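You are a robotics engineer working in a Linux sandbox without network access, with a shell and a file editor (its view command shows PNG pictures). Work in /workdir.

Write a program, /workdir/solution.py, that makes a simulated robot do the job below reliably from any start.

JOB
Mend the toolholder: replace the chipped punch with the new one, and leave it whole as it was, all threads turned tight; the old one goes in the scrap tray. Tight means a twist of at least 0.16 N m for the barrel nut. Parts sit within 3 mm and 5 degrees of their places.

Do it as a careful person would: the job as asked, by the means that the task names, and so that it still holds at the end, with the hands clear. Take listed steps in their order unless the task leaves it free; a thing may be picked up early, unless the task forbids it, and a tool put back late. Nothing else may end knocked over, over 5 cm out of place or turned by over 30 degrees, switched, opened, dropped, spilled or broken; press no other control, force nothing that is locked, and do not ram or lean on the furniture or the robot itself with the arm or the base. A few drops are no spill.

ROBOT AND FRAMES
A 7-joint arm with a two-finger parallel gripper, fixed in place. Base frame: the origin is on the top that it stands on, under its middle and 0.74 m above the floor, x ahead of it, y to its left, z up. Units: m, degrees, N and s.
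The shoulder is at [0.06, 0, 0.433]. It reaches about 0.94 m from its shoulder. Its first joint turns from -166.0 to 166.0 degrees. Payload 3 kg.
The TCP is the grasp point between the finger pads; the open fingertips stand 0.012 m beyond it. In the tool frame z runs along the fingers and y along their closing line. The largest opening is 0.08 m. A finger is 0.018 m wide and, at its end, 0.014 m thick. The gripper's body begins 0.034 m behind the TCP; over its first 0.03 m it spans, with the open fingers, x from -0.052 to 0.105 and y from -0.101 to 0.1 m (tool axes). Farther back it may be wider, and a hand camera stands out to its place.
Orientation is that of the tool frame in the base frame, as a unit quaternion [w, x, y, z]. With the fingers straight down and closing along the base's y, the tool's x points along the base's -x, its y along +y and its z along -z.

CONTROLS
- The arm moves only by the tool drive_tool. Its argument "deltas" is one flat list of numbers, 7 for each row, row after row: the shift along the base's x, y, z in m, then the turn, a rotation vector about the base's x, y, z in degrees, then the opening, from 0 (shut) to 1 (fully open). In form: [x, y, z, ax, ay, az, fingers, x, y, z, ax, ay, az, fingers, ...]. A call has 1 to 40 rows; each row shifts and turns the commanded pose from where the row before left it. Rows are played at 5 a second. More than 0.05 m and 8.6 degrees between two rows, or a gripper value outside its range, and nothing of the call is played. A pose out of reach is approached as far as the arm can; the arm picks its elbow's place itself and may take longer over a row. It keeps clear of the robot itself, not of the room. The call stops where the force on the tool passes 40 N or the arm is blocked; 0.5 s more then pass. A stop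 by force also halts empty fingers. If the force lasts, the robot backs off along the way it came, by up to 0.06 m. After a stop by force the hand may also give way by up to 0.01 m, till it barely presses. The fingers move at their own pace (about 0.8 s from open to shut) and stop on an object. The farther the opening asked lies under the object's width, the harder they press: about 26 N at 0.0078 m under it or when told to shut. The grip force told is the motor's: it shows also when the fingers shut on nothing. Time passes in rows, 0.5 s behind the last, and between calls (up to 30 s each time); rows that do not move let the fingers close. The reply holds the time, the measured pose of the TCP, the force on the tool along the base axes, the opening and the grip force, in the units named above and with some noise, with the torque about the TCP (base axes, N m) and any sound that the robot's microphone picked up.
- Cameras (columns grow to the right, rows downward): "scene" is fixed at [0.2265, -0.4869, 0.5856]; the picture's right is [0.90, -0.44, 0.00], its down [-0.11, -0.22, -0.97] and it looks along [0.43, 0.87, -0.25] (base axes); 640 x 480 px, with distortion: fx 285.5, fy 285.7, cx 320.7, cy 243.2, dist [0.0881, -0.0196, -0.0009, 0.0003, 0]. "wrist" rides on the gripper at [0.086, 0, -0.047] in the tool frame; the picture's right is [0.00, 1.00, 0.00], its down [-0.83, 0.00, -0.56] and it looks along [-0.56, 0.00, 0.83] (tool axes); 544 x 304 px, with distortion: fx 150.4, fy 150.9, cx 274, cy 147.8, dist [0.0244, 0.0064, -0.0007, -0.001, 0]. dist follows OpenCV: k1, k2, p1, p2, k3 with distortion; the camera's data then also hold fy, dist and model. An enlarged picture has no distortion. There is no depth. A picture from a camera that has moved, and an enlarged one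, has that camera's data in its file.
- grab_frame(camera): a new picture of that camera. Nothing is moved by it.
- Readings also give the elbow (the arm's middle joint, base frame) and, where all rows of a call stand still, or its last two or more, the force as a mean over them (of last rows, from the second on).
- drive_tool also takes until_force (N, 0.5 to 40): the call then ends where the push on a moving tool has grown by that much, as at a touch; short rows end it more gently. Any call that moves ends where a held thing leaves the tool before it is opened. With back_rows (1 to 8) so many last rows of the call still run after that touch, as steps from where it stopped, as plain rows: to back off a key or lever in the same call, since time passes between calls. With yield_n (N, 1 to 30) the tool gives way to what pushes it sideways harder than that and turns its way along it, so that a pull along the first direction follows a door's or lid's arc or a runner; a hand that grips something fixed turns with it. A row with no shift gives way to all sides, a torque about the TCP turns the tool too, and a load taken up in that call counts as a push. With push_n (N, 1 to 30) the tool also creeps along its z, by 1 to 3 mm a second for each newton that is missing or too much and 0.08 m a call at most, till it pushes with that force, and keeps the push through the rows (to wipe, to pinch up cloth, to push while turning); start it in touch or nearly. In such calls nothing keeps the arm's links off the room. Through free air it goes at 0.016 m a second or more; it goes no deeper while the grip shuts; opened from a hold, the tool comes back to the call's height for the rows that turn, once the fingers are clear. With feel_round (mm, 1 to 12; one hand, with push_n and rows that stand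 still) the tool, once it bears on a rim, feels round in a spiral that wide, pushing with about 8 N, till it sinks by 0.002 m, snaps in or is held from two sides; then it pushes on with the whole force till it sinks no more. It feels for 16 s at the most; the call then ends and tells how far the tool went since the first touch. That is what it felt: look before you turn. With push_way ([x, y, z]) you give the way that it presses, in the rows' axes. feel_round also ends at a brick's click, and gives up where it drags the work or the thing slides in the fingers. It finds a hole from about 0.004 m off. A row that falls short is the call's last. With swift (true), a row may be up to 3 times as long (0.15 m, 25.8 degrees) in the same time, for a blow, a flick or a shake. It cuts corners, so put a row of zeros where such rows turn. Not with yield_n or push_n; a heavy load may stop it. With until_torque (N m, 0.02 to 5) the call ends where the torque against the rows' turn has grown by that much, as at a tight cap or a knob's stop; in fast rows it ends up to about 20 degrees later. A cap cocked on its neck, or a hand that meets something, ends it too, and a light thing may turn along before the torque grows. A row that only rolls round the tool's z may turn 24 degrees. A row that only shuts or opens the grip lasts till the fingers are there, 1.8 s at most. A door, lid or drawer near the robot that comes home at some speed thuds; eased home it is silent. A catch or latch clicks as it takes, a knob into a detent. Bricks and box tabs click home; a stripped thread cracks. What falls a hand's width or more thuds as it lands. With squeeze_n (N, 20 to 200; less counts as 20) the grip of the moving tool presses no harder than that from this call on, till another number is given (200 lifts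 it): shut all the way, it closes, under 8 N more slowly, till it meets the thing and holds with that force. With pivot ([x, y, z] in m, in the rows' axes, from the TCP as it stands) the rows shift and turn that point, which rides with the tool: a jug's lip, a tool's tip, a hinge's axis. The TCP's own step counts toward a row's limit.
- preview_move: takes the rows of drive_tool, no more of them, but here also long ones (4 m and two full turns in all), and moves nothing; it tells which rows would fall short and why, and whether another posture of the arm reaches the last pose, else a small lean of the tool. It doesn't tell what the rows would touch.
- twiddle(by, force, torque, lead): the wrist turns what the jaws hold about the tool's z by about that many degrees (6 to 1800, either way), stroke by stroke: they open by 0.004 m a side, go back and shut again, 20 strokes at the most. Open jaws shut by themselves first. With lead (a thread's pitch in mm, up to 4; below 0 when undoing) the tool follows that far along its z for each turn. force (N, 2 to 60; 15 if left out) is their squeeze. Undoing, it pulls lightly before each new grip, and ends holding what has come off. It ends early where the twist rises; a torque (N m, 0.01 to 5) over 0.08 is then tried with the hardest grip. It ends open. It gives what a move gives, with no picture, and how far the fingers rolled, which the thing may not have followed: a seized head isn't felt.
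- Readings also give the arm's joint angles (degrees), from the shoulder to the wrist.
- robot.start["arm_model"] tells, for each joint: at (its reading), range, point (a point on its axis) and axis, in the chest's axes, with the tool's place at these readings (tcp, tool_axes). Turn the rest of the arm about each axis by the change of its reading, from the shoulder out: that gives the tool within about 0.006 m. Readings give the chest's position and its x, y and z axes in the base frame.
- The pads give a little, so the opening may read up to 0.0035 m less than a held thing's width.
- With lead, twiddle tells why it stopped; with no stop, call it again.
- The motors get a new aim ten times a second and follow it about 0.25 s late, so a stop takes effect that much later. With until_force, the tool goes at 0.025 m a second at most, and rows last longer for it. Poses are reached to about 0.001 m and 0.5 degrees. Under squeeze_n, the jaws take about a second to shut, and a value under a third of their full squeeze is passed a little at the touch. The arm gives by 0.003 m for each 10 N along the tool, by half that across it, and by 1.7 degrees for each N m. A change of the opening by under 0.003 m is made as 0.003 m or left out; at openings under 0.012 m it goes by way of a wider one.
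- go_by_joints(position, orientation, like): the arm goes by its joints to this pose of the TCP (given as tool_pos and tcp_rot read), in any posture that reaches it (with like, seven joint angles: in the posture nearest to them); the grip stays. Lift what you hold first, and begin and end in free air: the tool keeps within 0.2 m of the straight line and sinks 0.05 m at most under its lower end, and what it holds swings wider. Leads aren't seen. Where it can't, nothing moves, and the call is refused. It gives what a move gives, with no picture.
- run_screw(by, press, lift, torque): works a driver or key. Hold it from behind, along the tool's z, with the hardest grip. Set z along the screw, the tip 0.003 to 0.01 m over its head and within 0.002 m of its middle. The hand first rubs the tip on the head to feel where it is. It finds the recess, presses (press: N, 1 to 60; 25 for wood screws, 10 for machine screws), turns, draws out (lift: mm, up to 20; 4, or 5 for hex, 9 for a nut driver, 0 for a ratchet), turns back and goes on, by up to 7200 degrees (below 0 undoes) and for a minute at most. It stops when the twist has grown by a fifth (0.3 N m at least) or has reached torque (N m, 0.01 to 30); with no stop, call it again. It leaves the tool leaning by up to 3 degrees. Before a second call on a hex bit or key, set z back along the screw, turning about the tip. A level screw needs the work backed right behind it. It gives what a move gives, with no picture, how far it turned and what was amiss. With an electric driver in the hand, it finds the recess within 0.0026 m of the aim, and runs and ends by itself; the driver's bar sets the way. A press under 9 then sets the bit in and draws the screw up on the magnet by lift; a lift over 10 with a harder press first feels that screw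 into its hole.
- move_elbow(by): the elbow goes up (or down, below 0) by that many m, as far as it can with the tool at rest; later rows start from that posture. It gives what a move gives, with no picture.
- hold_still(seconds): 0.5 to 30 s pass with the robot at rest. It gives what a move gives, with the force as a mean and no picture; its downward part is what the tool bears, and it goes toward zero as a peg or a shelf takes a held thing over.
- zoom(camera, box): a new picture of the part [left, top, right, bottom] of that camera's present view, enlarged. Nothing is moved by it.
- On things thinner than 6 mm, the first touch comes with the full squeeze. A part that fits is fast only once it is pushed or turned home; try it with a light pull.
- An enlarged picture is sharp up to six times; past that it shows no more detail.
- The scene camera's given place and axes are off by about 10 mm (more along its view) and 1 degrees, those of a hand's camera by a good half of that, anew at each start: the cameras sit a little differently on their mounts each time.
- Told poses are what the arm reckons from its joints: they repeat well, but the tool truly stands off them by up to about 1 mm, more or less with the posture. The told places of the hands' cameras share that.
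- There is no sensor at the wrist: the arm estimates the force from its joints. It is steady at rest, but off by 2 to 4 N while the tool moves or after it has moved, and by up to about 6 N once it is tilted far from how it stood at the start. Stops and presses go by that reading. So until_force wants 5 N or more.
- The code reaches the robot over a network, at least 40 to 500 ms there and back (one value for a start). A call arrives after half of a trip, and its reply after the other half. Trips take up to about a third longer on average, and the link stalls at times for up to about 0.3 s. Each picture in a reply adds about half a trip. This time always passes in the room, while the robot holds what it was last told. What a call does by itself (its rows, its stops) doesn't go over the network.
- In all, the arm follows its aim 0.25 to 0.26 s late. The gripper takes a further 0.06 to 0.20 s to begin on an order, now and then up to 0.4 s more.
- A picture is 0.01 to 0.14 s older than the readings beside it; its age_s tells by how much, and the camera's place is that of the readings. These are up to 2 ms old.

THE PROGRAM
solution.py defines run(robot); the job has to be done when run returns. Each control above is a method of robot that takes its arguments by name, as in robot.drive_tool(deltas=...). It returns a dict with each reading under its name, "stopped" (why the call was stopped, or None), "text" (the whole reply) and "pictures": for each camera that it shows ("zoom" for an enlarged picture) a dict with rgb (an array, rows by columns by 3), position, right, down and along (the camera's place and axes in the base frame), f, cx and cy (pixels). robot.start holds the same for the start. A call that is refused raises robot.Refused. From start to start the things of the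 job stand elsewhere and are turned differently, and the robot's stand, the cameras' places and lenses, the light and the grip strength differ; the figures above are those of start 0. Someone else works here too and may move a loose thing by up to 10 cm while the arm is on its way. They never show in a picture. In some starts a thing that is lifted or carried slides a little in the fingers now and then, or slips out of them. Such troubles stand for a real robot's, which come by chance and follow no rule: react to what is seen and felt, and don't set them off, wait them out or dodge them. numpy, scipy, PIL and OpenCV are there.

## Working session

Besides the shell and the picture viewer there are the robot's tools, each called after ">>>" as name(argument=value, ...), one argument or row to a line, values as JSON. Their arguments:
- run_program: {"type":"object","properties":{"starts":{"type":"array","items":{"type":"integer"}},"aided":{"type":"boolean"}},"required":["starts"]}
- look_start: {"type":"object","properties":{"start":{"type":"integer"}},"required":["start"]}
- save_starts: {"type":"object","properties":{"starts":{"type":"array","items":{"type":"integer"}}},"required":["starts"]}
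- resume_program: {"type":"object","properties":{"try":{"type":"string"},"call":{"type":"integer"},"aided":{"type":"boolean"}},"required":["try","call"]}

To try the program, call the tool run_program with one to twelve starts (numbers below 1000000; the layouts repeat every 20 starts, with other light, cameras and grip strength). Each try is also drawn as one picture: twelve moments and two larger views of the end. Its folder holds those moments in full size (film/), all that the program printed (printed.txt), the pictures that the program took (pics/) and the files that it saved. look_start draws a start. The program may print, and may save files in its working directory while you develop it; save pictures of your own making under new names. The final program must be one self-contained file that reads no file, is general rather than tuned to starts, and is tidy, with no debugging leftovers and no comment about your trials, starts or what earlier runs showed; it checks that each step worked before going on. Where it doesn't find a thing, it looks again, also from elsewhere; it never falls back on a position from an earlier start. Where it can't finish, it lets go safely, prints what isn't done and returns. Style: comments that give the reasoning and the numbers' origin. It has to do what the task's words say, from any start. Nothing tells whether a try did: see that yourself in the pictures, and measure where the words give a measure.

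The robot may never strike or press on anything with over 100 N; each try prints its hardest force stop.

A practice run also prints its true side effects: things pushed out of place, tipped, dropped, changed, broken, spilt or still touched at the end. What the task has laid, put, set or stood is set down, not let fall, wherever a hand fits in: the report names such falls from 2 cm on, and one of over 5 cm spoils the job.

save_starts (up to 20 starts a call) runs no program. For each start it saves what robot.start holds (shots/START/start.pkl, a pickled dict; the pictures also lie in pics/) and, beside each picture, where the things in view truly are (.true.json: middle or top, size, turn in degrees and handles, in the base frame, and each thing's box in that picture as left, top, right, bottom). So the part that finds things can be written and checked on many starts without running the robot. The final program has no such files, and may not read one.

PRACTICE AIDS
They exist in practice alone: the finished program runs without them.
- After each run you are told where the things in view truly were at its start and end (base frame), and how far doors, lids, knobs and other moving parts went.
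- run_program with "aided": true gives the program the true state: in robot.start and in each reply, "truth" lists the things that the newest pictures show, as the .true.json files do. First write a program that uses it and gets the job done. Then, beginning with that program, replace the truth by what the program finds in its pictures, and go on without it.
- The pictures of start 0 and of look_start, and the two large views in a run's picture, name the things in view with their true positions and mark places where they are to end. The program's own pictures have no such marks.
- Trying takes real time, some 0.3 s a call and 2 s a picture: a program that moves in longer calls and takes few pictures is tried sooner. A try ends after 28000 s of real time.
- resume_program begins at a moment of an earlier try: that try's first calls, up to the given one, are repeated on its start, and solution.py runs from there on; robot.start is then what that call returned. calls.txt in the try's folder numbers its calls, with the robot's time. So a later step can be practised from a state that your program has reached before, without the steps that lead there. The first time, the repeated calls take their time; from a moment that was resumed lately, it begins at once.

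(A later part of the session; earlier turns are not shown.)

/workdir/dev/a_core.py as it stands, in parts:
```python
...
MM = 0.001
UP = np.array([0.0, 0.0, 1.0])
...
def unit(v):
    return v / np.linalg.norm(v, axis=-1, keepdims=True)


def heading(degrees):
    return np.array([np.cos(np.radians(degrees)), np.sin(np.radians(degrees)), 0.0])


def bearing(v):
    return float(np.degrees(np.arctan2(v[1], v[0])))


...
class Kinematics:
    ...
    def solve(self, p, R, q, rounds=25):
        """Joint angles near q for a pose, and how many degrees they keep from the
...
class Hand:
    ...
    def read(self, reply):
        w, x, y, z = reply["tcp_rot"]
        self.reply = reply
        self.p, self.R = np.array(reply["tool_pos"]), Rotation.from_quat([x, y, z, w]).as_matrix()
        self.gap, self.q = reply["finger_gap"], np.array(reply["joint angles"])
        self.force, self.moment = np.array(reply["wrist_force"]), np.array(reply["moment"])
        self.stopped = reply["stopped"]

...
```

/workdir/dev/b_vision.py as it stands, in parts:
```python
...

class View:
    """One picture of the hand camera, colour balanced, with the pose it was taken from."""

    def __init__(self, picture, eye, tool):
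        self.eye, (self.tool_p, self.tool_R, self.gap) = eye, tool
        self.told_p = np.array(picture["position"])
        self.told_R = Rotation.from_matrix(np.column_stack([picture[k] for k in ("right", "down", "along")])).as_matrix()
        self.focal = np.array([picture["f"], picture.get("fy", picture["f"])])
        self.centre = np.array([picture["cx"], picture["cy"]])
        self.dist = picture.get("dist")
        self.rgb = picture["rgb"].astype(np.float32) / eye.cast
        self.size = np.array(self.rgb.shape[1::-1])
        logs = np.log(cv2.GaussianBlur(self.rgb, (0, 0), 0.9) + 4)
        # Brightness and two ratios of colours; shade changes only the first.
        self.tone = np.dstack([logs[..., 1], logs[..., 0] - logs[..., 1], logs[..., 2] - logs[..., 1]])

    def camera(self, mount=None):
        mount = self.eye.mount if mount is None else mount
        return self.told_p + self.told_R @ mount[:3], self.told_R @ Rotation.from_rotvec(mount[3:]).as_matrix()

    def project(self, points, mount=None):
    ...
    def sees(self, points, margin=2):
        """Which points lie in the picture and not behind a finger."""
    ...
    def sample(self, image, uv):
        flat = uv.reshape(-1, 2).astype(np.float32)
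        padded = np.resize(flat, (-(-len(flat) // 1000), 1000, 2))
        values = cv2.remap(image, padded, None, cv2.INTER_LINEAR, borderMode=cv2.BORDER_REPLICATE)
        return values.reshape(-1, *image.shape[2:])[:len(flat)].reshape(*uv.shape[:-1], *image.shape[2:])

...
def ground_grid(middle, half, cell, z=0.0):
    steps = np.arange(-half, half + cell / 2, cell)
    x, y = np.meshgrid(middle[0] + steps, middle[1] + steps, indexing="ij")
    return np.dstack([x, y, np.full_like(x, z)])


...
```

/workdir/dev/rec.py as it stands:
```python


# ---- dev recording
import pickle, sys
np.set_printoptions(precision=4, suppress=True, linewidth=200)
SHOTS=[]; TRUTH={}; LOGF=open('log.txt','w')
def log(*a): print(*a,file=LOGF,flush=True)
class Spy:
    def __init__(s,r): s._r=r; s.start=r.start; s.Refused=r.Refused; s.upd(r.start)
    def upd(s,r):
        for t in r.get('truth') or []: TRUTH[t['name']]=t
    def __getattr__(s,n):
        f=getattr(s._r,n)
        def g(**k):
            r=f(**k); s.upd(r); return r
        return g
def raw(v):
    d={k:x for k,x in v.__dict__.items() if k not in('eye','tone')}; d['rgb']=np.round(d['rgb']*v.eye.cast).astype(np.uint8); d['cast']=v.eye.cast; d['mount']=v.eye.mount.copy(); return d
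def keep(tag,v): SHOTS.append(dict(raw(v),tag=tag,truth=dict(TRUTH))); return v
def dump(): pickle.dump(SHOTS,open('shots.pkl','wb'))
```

```bash
cd /workdir; d=$(ls -d runs/* | tail -1); cat $d/log.txt | sed 's/  */ /g; s/ q .*\]//' | cut -c1-200
```

```text
survey t 5.6 err [ 0.2 0.7 -0.1] p [0.2549 0.517 0.3999] F [-0.7 -0.5 -1. ] M [ 0.25 -0.17 0.05] gap 0.0799 
at nut t 25.3 err [0. 0.7 0. ] p [0.184 0.5877 0.082 ] F [ 0.6 1.9 -1.3] M [-0.16 0.12 0.18] gap 0.0559 
grip t 27.0 err [-0.6 0.9 0.1] p [0.1834 0.5879 0.0821] F [ 0.6 1.3 -1. ] M [-0.06 0.1 0.09] gap 0.0418 
break t 27.9 err [-0.6 0.9 0.1] p [0.1834 0.5879 0.0821] F [ 0.6 1.3 -1. ] M [-0.06 0.11 -0.15] gap 0.0418 
break t 28.7 err [-0.6 0.9 0.1] p [0.1834 0.5879 0.0821] F [ 1.5 1.2 -0.4] M [-0.04 0.05 -0.19] gap 0.0418 
break t 29.5 err [-0.6 0.9 0.1] p [0.1834 0.5879 0.0821] F [1.2 1.3 0.1] M [ 0.13 0.08 -0.21] gap 0.0418 
break t 30.4 err [-0.6 0.9 0.1] p [0.1834 0.5879 0.0821] F [0.5 0.8 0.1] M [ 0.16 0.05 -0.2 ] gap 0.0418 
break t 31.3 err [-0.6 0.9 0.1] p [0.1834 0.5879 0.0821] F [-0.7 0.5 0.3] M [ 0.1 -0.07 -0.21] gap 0.0418 
break t 32.1 err [-0.6 0.9 0.1] p [0.1834 0.5879 0.0821] F [0.2 0.1 0.1] M [ 0.03 0. -0.15] gap 0.0418 
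break t 32.9 err [-0.6 0.9 0.1] p [0.1834 0.5879 0.0821] F [-0.2 -0.8 0.2] M [ 0.25 0.08 -0.05] gap 0.0418 
break t 33.8 err [-0.6 0.9 0.1] p [0.1834 0.5879 0.0821] F [-0.2 0.4 -0.1] M [ 0.2 0.12 -0.1 ] gap 0.0418 
stroke 119 t 35.6 err [-1.9 -0.4 0.1] p [0.1821 0.5866 0.0828] F [-3.6 -3.9 0.3] M [0.19 0.24 0.16] gap 0.0418 
 back t 39.8 err [-0.6 0.7 0.5] p [0.1834 0.5877 0.0832] F [ 0.1 -0.2 -0.2] M [ 0.16 -0.07 0.05] gap 0.0418 
stroke 239 t 41.6 err [-1.5 -0.1 0.5] p [0.1825 0.5869 0.0838] F [-0.3 -3.6 1.3] M [0.14 0.23 0.05] gap 0.0418 
 back t 45.3 err [-0.5 0.7 0.6] p [0.1835 0.5877 0.0839] F [ 0.5 0.3 -0.3] M [0.08 0.16 0.11] gap 0.0418 
stroke 360 t 47.1 err [-1.8 -0.5 0.7] p [0.1822 0.5865 0.0847] F [-4. -3.6 2.6] M [-0.13 0.07 -0.03] gap 0.0418 
 back t 51.5 err [-0.4 1.3 0.3] p [0.1836 0.5883 0.0843] F [ 0.1 0.8 -1.2] M [ 0.06 -0.14 0.14] gap 0.0418 
stroke 480 t 53.4 err [-1.8 -0.3 0.5] p [0.1822 0.5867 0.0852] F [-2.7 -2.6 3. ] M [0. 0.18 0.01] gap 0.0418 
 back t 57.6 err [-0.3 0.8 0.1] p [0.1837 0.5878 0.0848] F [ 0.1 0.7 -0.6] M [-0.02 0.07 0.05] gap 0.0418 
stroke 600 t 59.5 err [-2. -0.4 0.3] p [0.182 0.5866 0.0856] F [-4. -5.2 1.6] M [ 0.17 -0.05 0.03] gap 0.0418 
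 back t 63.9 err [-0.4 1.2 -0. ] p [0.1836 0.5882 0.0853] F [ 0.5 0. -0.3] M [0.19 0.1 0.15] gap 0.0418 
stroke 720 t 65.8 err [-1.9 -0.3 0.1] p [0.1821 0.5867 0.0861] F [-3.2 -3.5 1.5] M [-0.01 0.22 0.07] gap 0.0418 
 back t 69.9 err [-0.6 1. -0.3] p [0.1834 0.588 0.0857] F [-0.4 -0.9 -1.9] M [0.12 0.02 0.16] gap 0.0418 
stroke 840 t 71.7 err [-1.7 -0.4 -0.3] p [0.1823 0.5866 0.0864] F [-3. -4.3 0.7] M [0.16 0.24 0.13] gap 0.0418 
 back t 75.9 err [-0.4 1. -0.4] p [0.1836 0.588 0.0863] F [-0.1 0.1 -0.9] M [ 0.03 -0.06 0. ] gap 0.0418 
stroke 960 t 77.7 err [-2. -0.5 -0.4] p [0.182 0.5865 0.0869] F [-3.3 -4.3 1.8] M [0.16 0.03 0.13] gap 0.0418 
 back t 81.9 err [-0.5 0.9 0.2] p [0.1835 0.5879 0.0875] F [ 0.3 -1.3 -0.7] M [0.18 0.14 0.07] gap 0.0418 
stroke 1080 t 83.7 err [-1.2 0. 0.1] p [0.1828 0.587 0.0881] F [-1. -0.6 0.2] M [0.03 0.24 0.02] gap 0.0418 
 back t 87.7 err [-0.3 0.8 -0.4] p [0.1837 0.5878 0.0876] F [-0.4 -0.1 -1.5] M [0.2 0.05 0.1 ] gap 0.0418 
stroke 1200 t 89.5 err [-0.9 0.1 -1.1] p [0.1831 0.5871 0.0876] F [-0.9 -1. 0.1] M [-0.16 0.18 0.01] gap 0.0418 
off t 91.3 err [-0.6 0.7 -1.2] p [0.1834 0.5877 0.0935] F [-0.2 0.4 -3.4] M [-0.01 -0.04 0.04] gap 0.0418 
lifted t 94.6 err [-0.3 0.9 -0.2] p [0.1837 0.5879 0.1798] F [ 1.3 0.5 -3.2] M [-0.06 0.08 0.02] gap 0.0418 
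 barrel nut [0.185, 0.588, 0.158] 169.0 0 [0.129, 0.187]
down barrel nut t 102.8 err [-0.2 0.7 -0. ] p [-0.0213 0.4251 0.0507] F [-0.6 -0.4 -2.3] M [0.07 0.13 0.1 ] gap 0.0418 stopped in row 8: the force on the tool 
 barrel nut [-0.02, 0.425, 0.029] 109.0 0 [0.0, 0.057]
nose t 113.1 err [-1. 1.2 -0.6] p [0.183 0.5882 0.0944] F [ 1.7 -0.6 0.2] M [0.11 0.28 0.04] gap 0.0196 
down stripper nose t 123.1 err [-0.5 1. -0. ] p [0.0279 0.5597 0.0176] F [1. 0.8 0.3] M [0.11 0.18 0.18] gap 0.0196 stopped in row 7: the force on the tool 
 stripper nose [0.029, 0.559, 0.011] 45.0 0 [0.0, 0.021]
spring t 133.1 err [-1.2 1. 0.3] p [0.1828 0.588 0.0803] F [0.9 0.3 0.1] M [0.1 0.21 0.07] gap 0.0255 
down stripper spring t 143.4 err [-0.8 1.3 0. ] p [0.0701 0.5176 0.0275] F [0. 0.4 0.4] M [-0.03 0.02 0.11] gap 0.0255 stopped in row 8: the force on the tool 
 stripper spring [0.071, 0.517, 0.012] 45.0 0 [0.0, 0.024]
0.04739534751854201 -40.000000000000014 45
tilted t 152.8 err [-0.3 2.8 0.2] p [0.1837 0.5898 0.1402] F [ 1. 0.1 -1.8] M [0.09 0.2 0.18] gap 0.0455 
at collar t 157.4 err [-0.8 2. 0.8] p [0.1832 0.589 0.0548] F [-0.8 0.4 0. ] M [0. 0.21 0.17] gap 0.0455 
collar t 158.8 err [-1.3 1.7 0.9] p [0.1827 0.5887 0.0549] F [-0.7 -3.1 0.6] M [0.08 0.21 0.18] gap 0.0296 
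 punch collar [0.185, 0.588, 0.127] 45.0 0 [0.12, 0.134]
 chipped punch [0.184, 0.587, 0.071] 45.0 0 [0.031, 0.111]
down punch collar t 169.6 err [-0.9 2. -0. ] p [0.1124 0.4617 0.0159] F [ 1.6 -0.4 0.7] M [0.02 0.13 0.13] gap 0.0296 stopped in row 7: the force on the tool 
 punch collar [0.114, 0.461, 0.007] 45.0 0 [0.0, 0.014]
```

```bash
cd /workdir
cat > dev/off.py <<'E'
import pickle, glob, sys, time
from PIL import Image, ImageDraw
exec(open('/workdir/dev/a_core.py').read()); exec(open('/workdir/dev/b_vision.py').read())
np.set_printoptions(precision=4, suppress=True, linewidth=200)
class FakeEye:
    def __init__(s,cast): s.cast=cast; s.mount=np.zeros(6); s.doubt=0.008
def mkview(d,eye):
    pic=dict(position=d['told_p'],right=d['told_R'][:,0],down=d['told_R'][:,1],along=d['told_R'][:,2],f=d['focal'][0],fy=d['focal'][1],cx=d['centre'][0],cy=d['centre'][1],dist=d['dist'],rgb=d['rgb'])
    v=View(pic,eye,(d['tool_p'],d['tool_R'],d['gap'])); v.tag=d.get('tag'); v.truth=d.get('truth'); v.saved_mount=d.get('mount'); return v
def load(run):
    S=pickle.load(open(f'/workdir/runs/{run}/shots.pkl','rb')); eye=FakeEye(S[0]['cast'])
    return eye,[mkview(d,eye) for d in S]
def img(v,scale=1):
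    im=Image.fromarray(v.rgb.clip(0,255).astype(np.uint8)); im=im.resize((int(im.width*scale),int(im.height*scale)),Image.BICUBIC)
    ImageDraw.Draw(im).text((3,3),str(v.tag),fill=(255,255,0)); return im
def dots(im,uv,scale=1,col=(0,255,0),r=0):
    d=ImageDraw.Draw(im)
    for u,w in (np.reshape(uv,(-1,2))+0.5)*scale-0.5: d.ellipse([u-r,w-r,u+r,w+r],fill=col) if r else d.point((round(u),round(w)),fill=col)
def sheet(ims,cols,out='/tmp/a.png'):
    w=max(i.width for i in ims); h=max(i.height for i in ims); W=Image.new('RGB',(w*cols,h*(-(-len(ims)//cols))))
    for k,i in enumerate(ims): W.paste(i,(k%cols*w,k//cols*h))
    W.save(out)
E
cat > /tmp/t.py <<'E'
exec(open('dev/off.py').read())
eye,V=load('009_start2')
vs=[v for v in V if v.tag not in('survey','cal0','cal1','cal3','calz0','calz3','new') and not v.tag.endswith('parked')]
print([v.tag for v in vs]); sheet([img(v,0.88) for v in vs],4)
E
python3 /tmp/t.py
```

```text
['calz1', 'cal2', 'calz2', 'nut lifted', 'barrel nut held', 'barrel nut parkedz', 'stack', 'nose over', 'stripper nose held', 'stripper nose parkedz', 'stack2', 'spring over', 'stripper spring held', 'stripper spring parkedz', 'stack3', 'stack3z', 'at collar', 'collar over', 'punch collar held', 'punch collar parkedz', 'bare', 'newz']
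```

View /tmp/a.png

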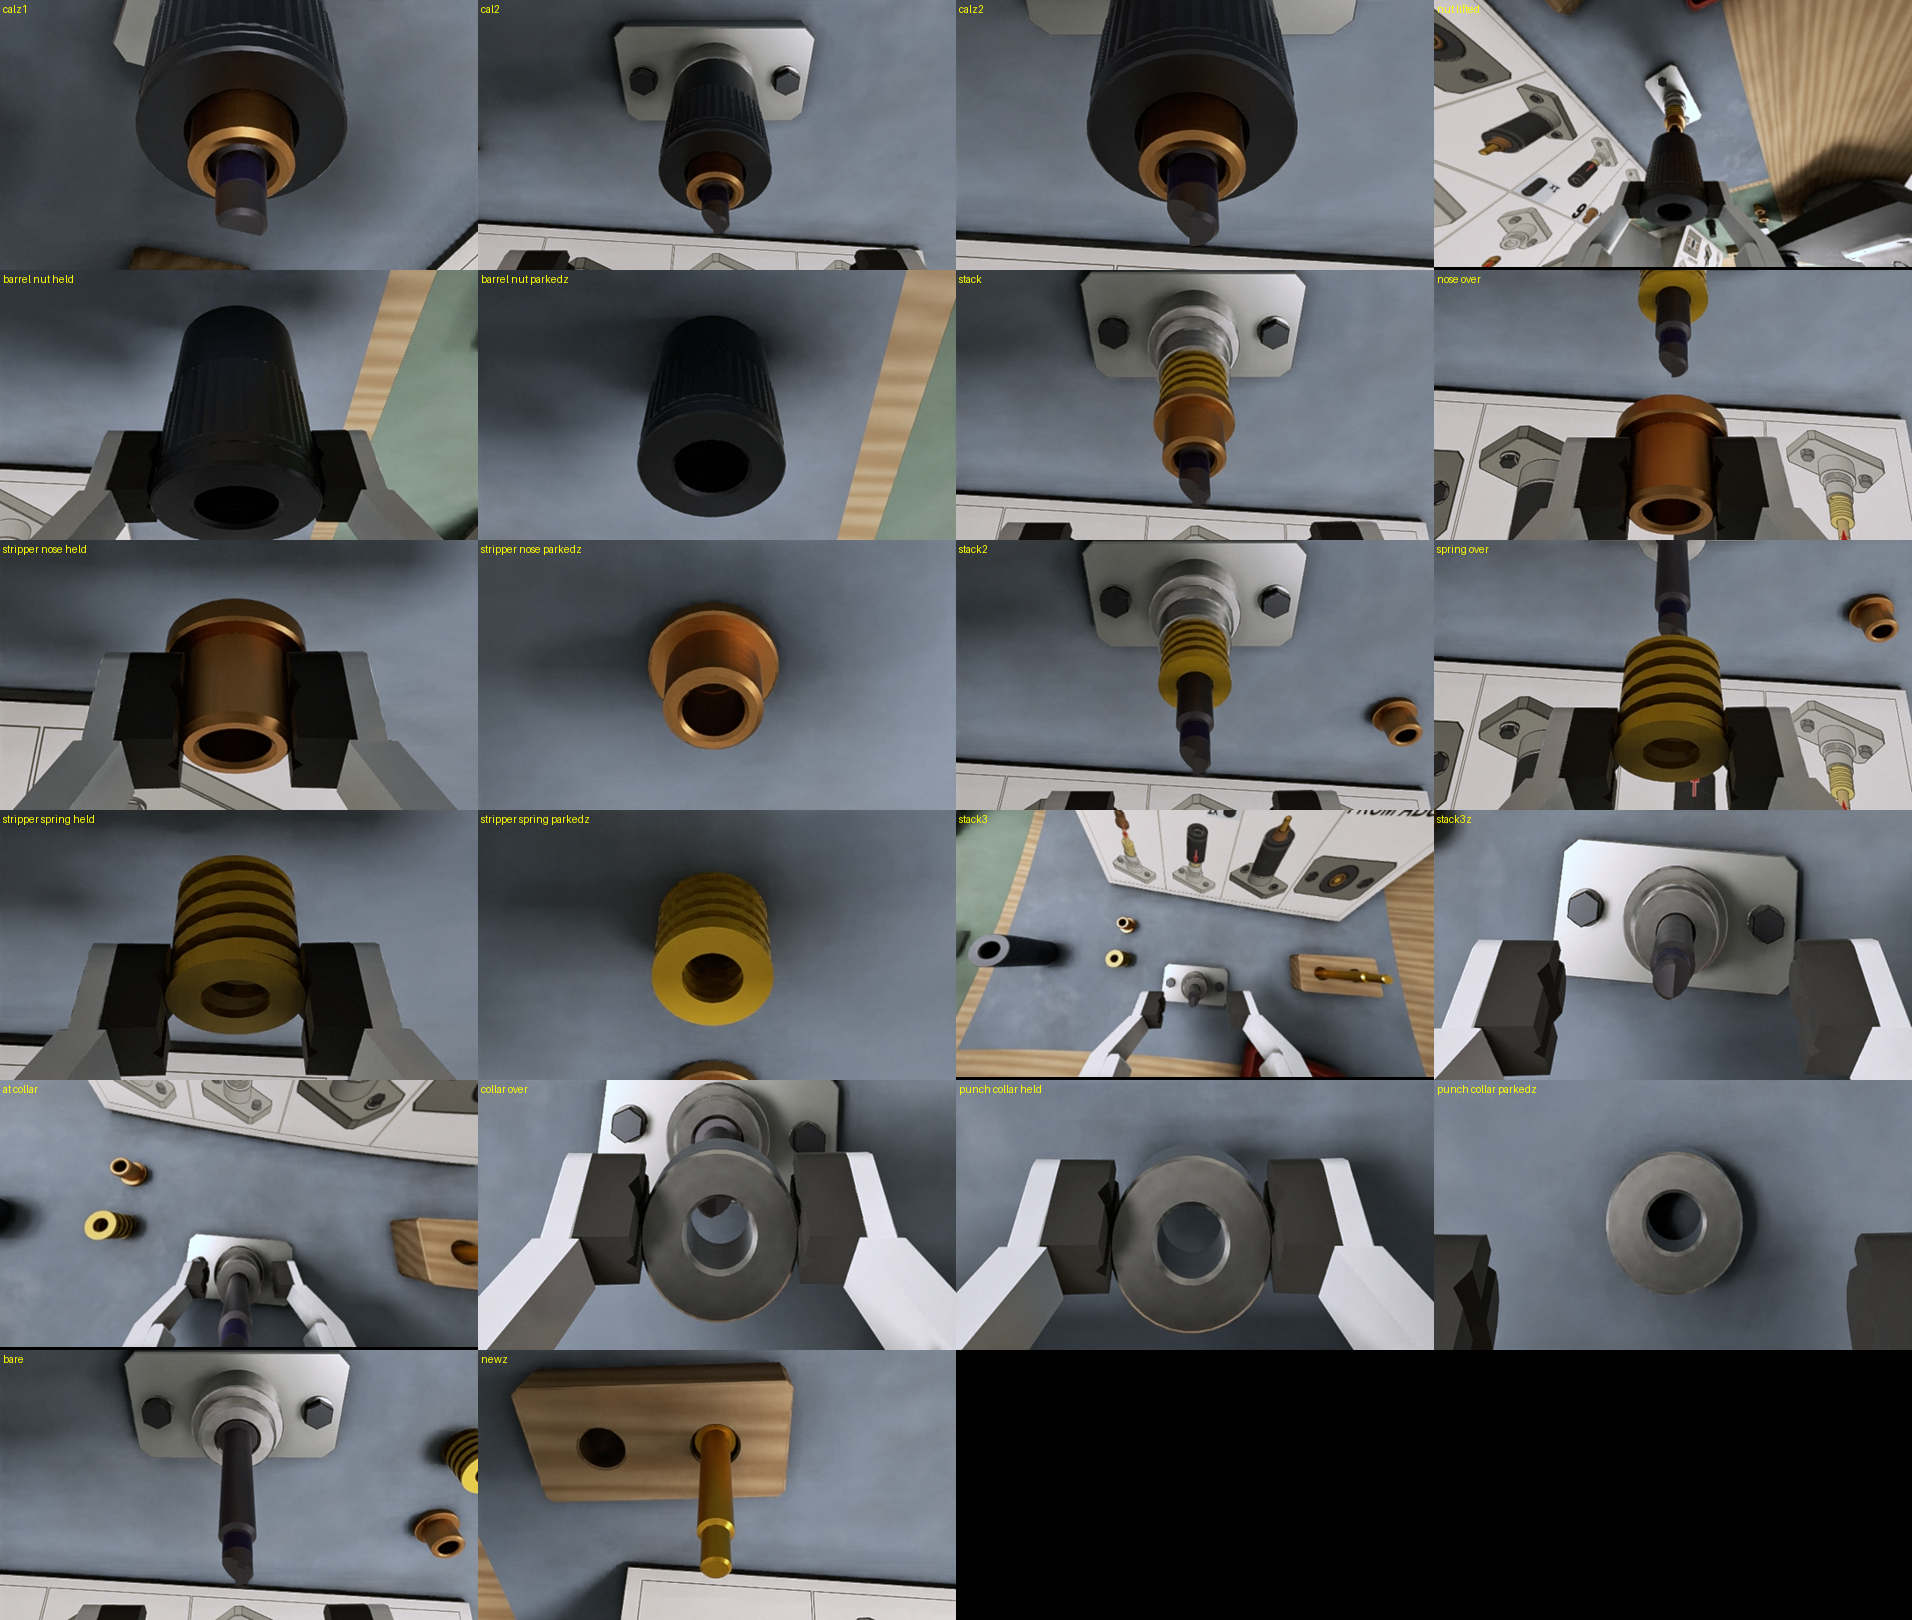

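```bash
cd /workdir; cat > dev/b2_fit.py <<'E'


class Shape:
    """A thing's edges, in mm: a turned profile of (radius, height) from the foot up, further
    rims such as bores, and level outlines given as (corners, height)."""

    def __init__(self, profile=(), rims=(), outlines=(), hidden=()):
        profile = np.array(profile, float).reshape(-1, 2) * MM
        self.rims = [tuple(v) for k, v in enumerate(profile) if k not in hidden] + [(r * MM, z * MM) for r, z in rims]
        self.drums = [(min(a[0], b[0]), a[1], b[1]) for a, b in zip(profile, profile[1:]) if b[1] > a[1]]
        self.sides = [(a[0], a[1], b[1]) for a, b in zip(profile, profile[1:]) if b[1] > a[1] + MM and a[0] == b[0]]
        self.lines = [(np.r_[a, z] * MM, np.r_[b, z] * MM) for corners, z in outlines for a, b in zip(corners, np.roll(corners, 1, 0))]
        self.radius, self.height = profile.max(0) if len(profile) else (0.0, 0.0)

    def edges(self, eye, spacing):
        """Points and tangents of the edges that an eye at this place (own axes) can see."""
        points, tangents = [], []
        for r, z in self.rims:
            a = np.linspace(0, 2 * np.pi, max(16, int(2 * np.pi * r / spacing)), endpoint=False)
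            points.append(np.column_stack([r * np.cos(a), r * np.sin(a), np.full_like(a, z)]))
            tangents.append(np.column_stack([-np.sin(a), np.cos(a), 0 * a]))
        lines = list(self.lines)
        for r, z0, z1 in self.sides:
            if np.hypot(*eye[:2]) > r:
                for sign in (-1, 1):
                    touch = r * heading(bearing(eye) + sign * np.degrees(np.arccos(r / np.hypot(*eye[:2]))))
                    lines.append((touch + z0 * UP, touch + z1 * UP))
        for a, b in lines:
            count = max(1, int(np.linalg.norm(b - a) / spacing))
            points.append(a + (np.arange(count)[:, None] + 0.5) / count * (b - a))
            tangents.append(np.tile(unit(b - a), (count, 1)))
        points, tangents = np.vstack(points), np.vstack(tangents)
        rays = eye - points
        rays[np.abs(rays[:, 2]) < 1e-6, 2] = 1e-6
        nearest = -np.sum(points[:, :2] * rays[:, :2], 1) / np.sum(rays[:, :2] ** 2, 1)
        free = np.ones(len(points), bool)
        for r, z0, z1 in self.drums:
            a, b = ((z - points[:, 2]) / rays[:, 2] for z in (z0, z1))
            enter, leave = np.maximum(np.minimum(a, b), 0), np.maximum(a, b)
            closest = points[:, :2] + np.clip(nearest, enter, leave)[:, None] * rays[:, :2]
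            free &= (leave - enter < 1e-4) | (np.linalg.norm(closest, axis=1) > r - 0.05 * MM)
        return points[free], tangents[free]


def frame(axis=UP, yaw=0.0):
    """Axes of a thing whose own z lies along `axis`."""
    side = np.cross(axis, heading(yaw))
    side = unit(side) if np.linalg.norm(side) > 0.1 else heading(yaw + 90)
    return np.column_stack([np.cross(side, axis), side, axis])


def visible_edges(view, shape, origin, axes, pixels=4.0, mount=None, screen=None):
    """Edge points (own axes) about so many pixels apart, and their normals in the picture."""
    eye = (view.camera(mount)[0] - origin) @ axes
    spacing = pixels * np.linalg.norm(eye - shape.height / 2 * UP) / view.focal[0]
    local, tangents = shape.edges(eye, spacing)
    points = origin + local @ axes.T
    along = view.project(points + 1e-4 * tangents @ axes.T, mount) - view.project(points, mount)
    keep = view.sees(points) & (np.linalg.norm(along, axis=1) > 1e-6)
    if screen is not None:
        keep &= ~screen(view, points)
    return local[keep], unit(along[keep])[:, ::-1] * [1, -1]


def edge_match(view, shape, origins, axes, blur=0.0, pixels=5.0, screen=None):
    """For neighbouring origins: how well the picture's edges run along the shape's, from 0
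    for chance to 1. Direction counts, not contrast, so light and background matter little."""
    origins = np.atleast_2d(origins)
    local, normals = visible_edges(view, shape, origins.mean(0), axes, pixels, screen=screen)
    if len(local) < 12:
        return np.zeros(len(origins))
    doubled = np.column_stack([normals[:, 0] ** 2 - normals[:, 1] ** 2, 2 * normals[:, 0] * normals[:, 1]])
    found = view.sample(view.directions(blur), view.project(origins[:, None] + local @ axes.T))
    return np.einsum("onk,nk->o", found, doubled) / len(local)


def fit_edges(sights, guess, leeway, reaches=(5, 3, 2), screen=None):
    """Least squares fit of shapes to pictures. A sight is (view, shape, place), where place
    gives origin, axes and camera mount for the parameters; leeway is their prior spread.
    Returns the parameters and the share of edge points that lie within a pixel of an edge."""
    guess, leeway = np.array(guess, float), np.array(leeway, float)
    x = np.zeros(len(guess))
    for reach in reaches:
        steps = np.arange(-reach - 1.5, reach + 1.6, 0.5)
        pairs, total = [], 0
        for view, shape, place in sights:
            origin, axes, mount = place(guess + x * leeway)
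            local, normals = visible_edges(view, shape, origin, axes, 3.0, mount, screen)
            if len(local) < 4:
                continue
            uv = view.project(origin + local @ axes.T, mount)
            profile = view.sample(view.ink, uv[:, None] + steps[:, None] * normals[:, None])
            slope = np.linalg.norm(profile[:, 2:] - profile[:, :-2], axis=2)
            left, mid, right = slope[:, :-2], slope[:, 1:-1], slope[:, 2:]
            worth = np.sqrt(mid) * np.exp(-(steps[2:-2] / reach) ** 2) * ((mid >= left) & (mid > right) & (mid > FAINT))
            k, rows = worth.argmax(1), np.arange(len(uv))
            left, mid, right, found = left[rows, k], mid[rows, k], right[rows, k], worth[rows, k] > 0
            shift = steps[2:-2][k] + 0.25 * (left - right) / np.minimum(left - 2 * mid + right, -1e-6)
            goal = np.sum(uv * normals, 1) + shift
            pairs.append((view, place, local[found], normals[found], goal[found], (mid / (mid + 2 * FAINT))[found]))
            total += len(local)
        if sum(len(p[2]) for p in pairs) < 12:
            return guess, 0.0

        def misses(x):
            out = []
            for view, place, local, normals, goal, _ in pairs:
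                origin, axes, mount = place(guess + x * leeway)
                out.append(np.sum(view.project(origin + local @ axes.T, mount) * normals, 1) - goal)
            return np.concatenate(out)

        # Neighbouring edge points err alike, so each counts only a tenth against the prior.
        trust = 0.1 * np.concatenate([p[5] for p in pairs])
        for _ in range(4):
            miss = misses(x)
            J = np.column_stack([(misses(x + 1e-3 * e) - miss) / 1e-3 for e in np.eye(len(x))])
            weighted = J.T * (trust / (1 + (miss / (0.35 * reach)) ** 2))
            x = x - np.linalg.solve(weighted @ J + np.eye(len(x)), weighted @ miss + x)
    return guess + x * leeway, float(np.sum(np.abs(misses(x)) < 1.0) / total)
E
python3 - <<'E'
s=open('/workdir/dev/b_vision.py').read()
s=s.replace('''    def camera(self, mount=None):''','''        # Square roots of the colours have about the same grain in light and dark parts.
        self.ink = cv2.GaussianBlur(np.sqrt(self.rgb + 4), (0, 0), 0.9)
        self.fields = {}

    def directions(self, blur):
        """Direction of the edges as (cos, sin) of twice the angle, fading where they are faint."""
        if blur not in self.fields:
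            if blur:
                self.fields[blur] = cv2.GaussianBlur(self.directions(0), (0, 0), blur)
            else:
                gy, gx = np.gradient(self.ink, axis=(0, 1))
                xx, yy, xy = (gx * gx).sum(2), (gy * gy).sum(2), (gx * gy).sum(2)
                self.fields[blur] = np.dstack([xx - yy, 2 * xy]) / (xx + yy + (2 * FAINT) ** 2)[..., None]
        return self.fields[blur]

    def camera(self, mount=None):''').replace('''logs[..., 1]])

        # Square''','''logs[..., 1]])
        # Square''').replace('''class View:''','''FAINT = 0.12  # slope of View.ink per pixel that grain alone seldom reaches


class View:''')
open('/workdir/dev/b_vision.py','w').write(s)
E
sed -i "s/if k not in('eye','tone')/if k not in('eye','tone','ink','fields')/" dev/rec.py
sed -i "s#exec(open('/workdir/dev/b_vision.py').read())#exec(open('/workdir/dev/b_vision.py').read()); exec(open('/workdir/dev/b2_fit.py').read())#" dev/off.py
cat >> dev/off.py <<'E'
def overlay(v,shape,origin,axes=None,scale=2,im=None,col=(0,255,0),px=4,screen=None):
    axes=np.eye(3) if axes is None else axes
    im=im or img(v,scale); l,n=visible_edges(v,shape,origin,axes,px,screen=screen); dots(im,v.project(origin+l@axes.T),scale,col,0.6 if scale>1.5 else 0); return im
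def plate(l,w,c): 
    a,b=l/2,w/2; return [(a,b-c),(a-c,b),(c-a,b),(-a,b-c),(-a,c-b),(c-a,-b),(a-c,-b),(a,c-b)]
E
cat > /tmp/t.py <<'E'
exec(open('dev/off.py').read())
eye,V=load('009_start2'); D={v.tag:v for v in V}
H=np.array([0.184,0.587,0])
S=Shape([(21,31),(21,87),(20,88),(10,88),(10,97),(9,98),(5,98),(5,111)],rims=[(11,88),(7,98)],hidden=(3,6,7))
vs=[D[k] for k in ('cal0','cal1','cal2','cal3','calz1','calz2','calz3')]
place=lambda p:(np.r_[p[:2],0],np.eye(3),p[2:])
g=np.r_[H[:2],np.zeros(6)]
# coarse: per view offsets
for v in vs:
    G=ground_grid(H,0.015,0.0005).reshape(-1,3); m=edge_match(v,S,G,np.eye(3),1.5); print(v.tag,(G[m.argmax()]-H)*1000,m.max(),v.focal)
t=time.time()
p,q=fit_edges([(v,S,place) for v in vs],g,[.005,.005,.005,.005,.005,.01,.01,.01],reaches=(30,20,12,8,5,3,2)); print(p,q,time.time()-t)
eye.mount=p[2:]; H=np.r_[p[:2],0]
sheet([overlay(D[k],S,H,scale=1.75) for k in ('cal1','cal2','calz1','calz3')],2)
E
python3 /tmp/t.py
```

```text
cal0 [-2.5  2.   0. ] 0.6229017203328184 [542. 542.]
cal1 [0.5 2.5 0. ] 0.6088598078160319 [385.8 385.8]
cal2 [-3.5  3.   0. ] 0.6421446718017221 [387.4 387.4]
cal3 [-5.5 -1.   0. ] 0.6174316371361417 [387.4 387.4]
calz1 [0.5 3.  0. ] 0.4956233043173942 [720.2 720.2]
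calz2 [-4.   3.5  0. ] 0.5062853404602666 [720.2 720.2]
calz3 [-6. -1.  0.] 0.5081121066496826 [726.9 726.9]
[ 0.1821  0.5869  0.0006 -0.003   0.0017 -0.0044  0.0023  0.0015] 0.6438234641827456 0.30847883224487305
```

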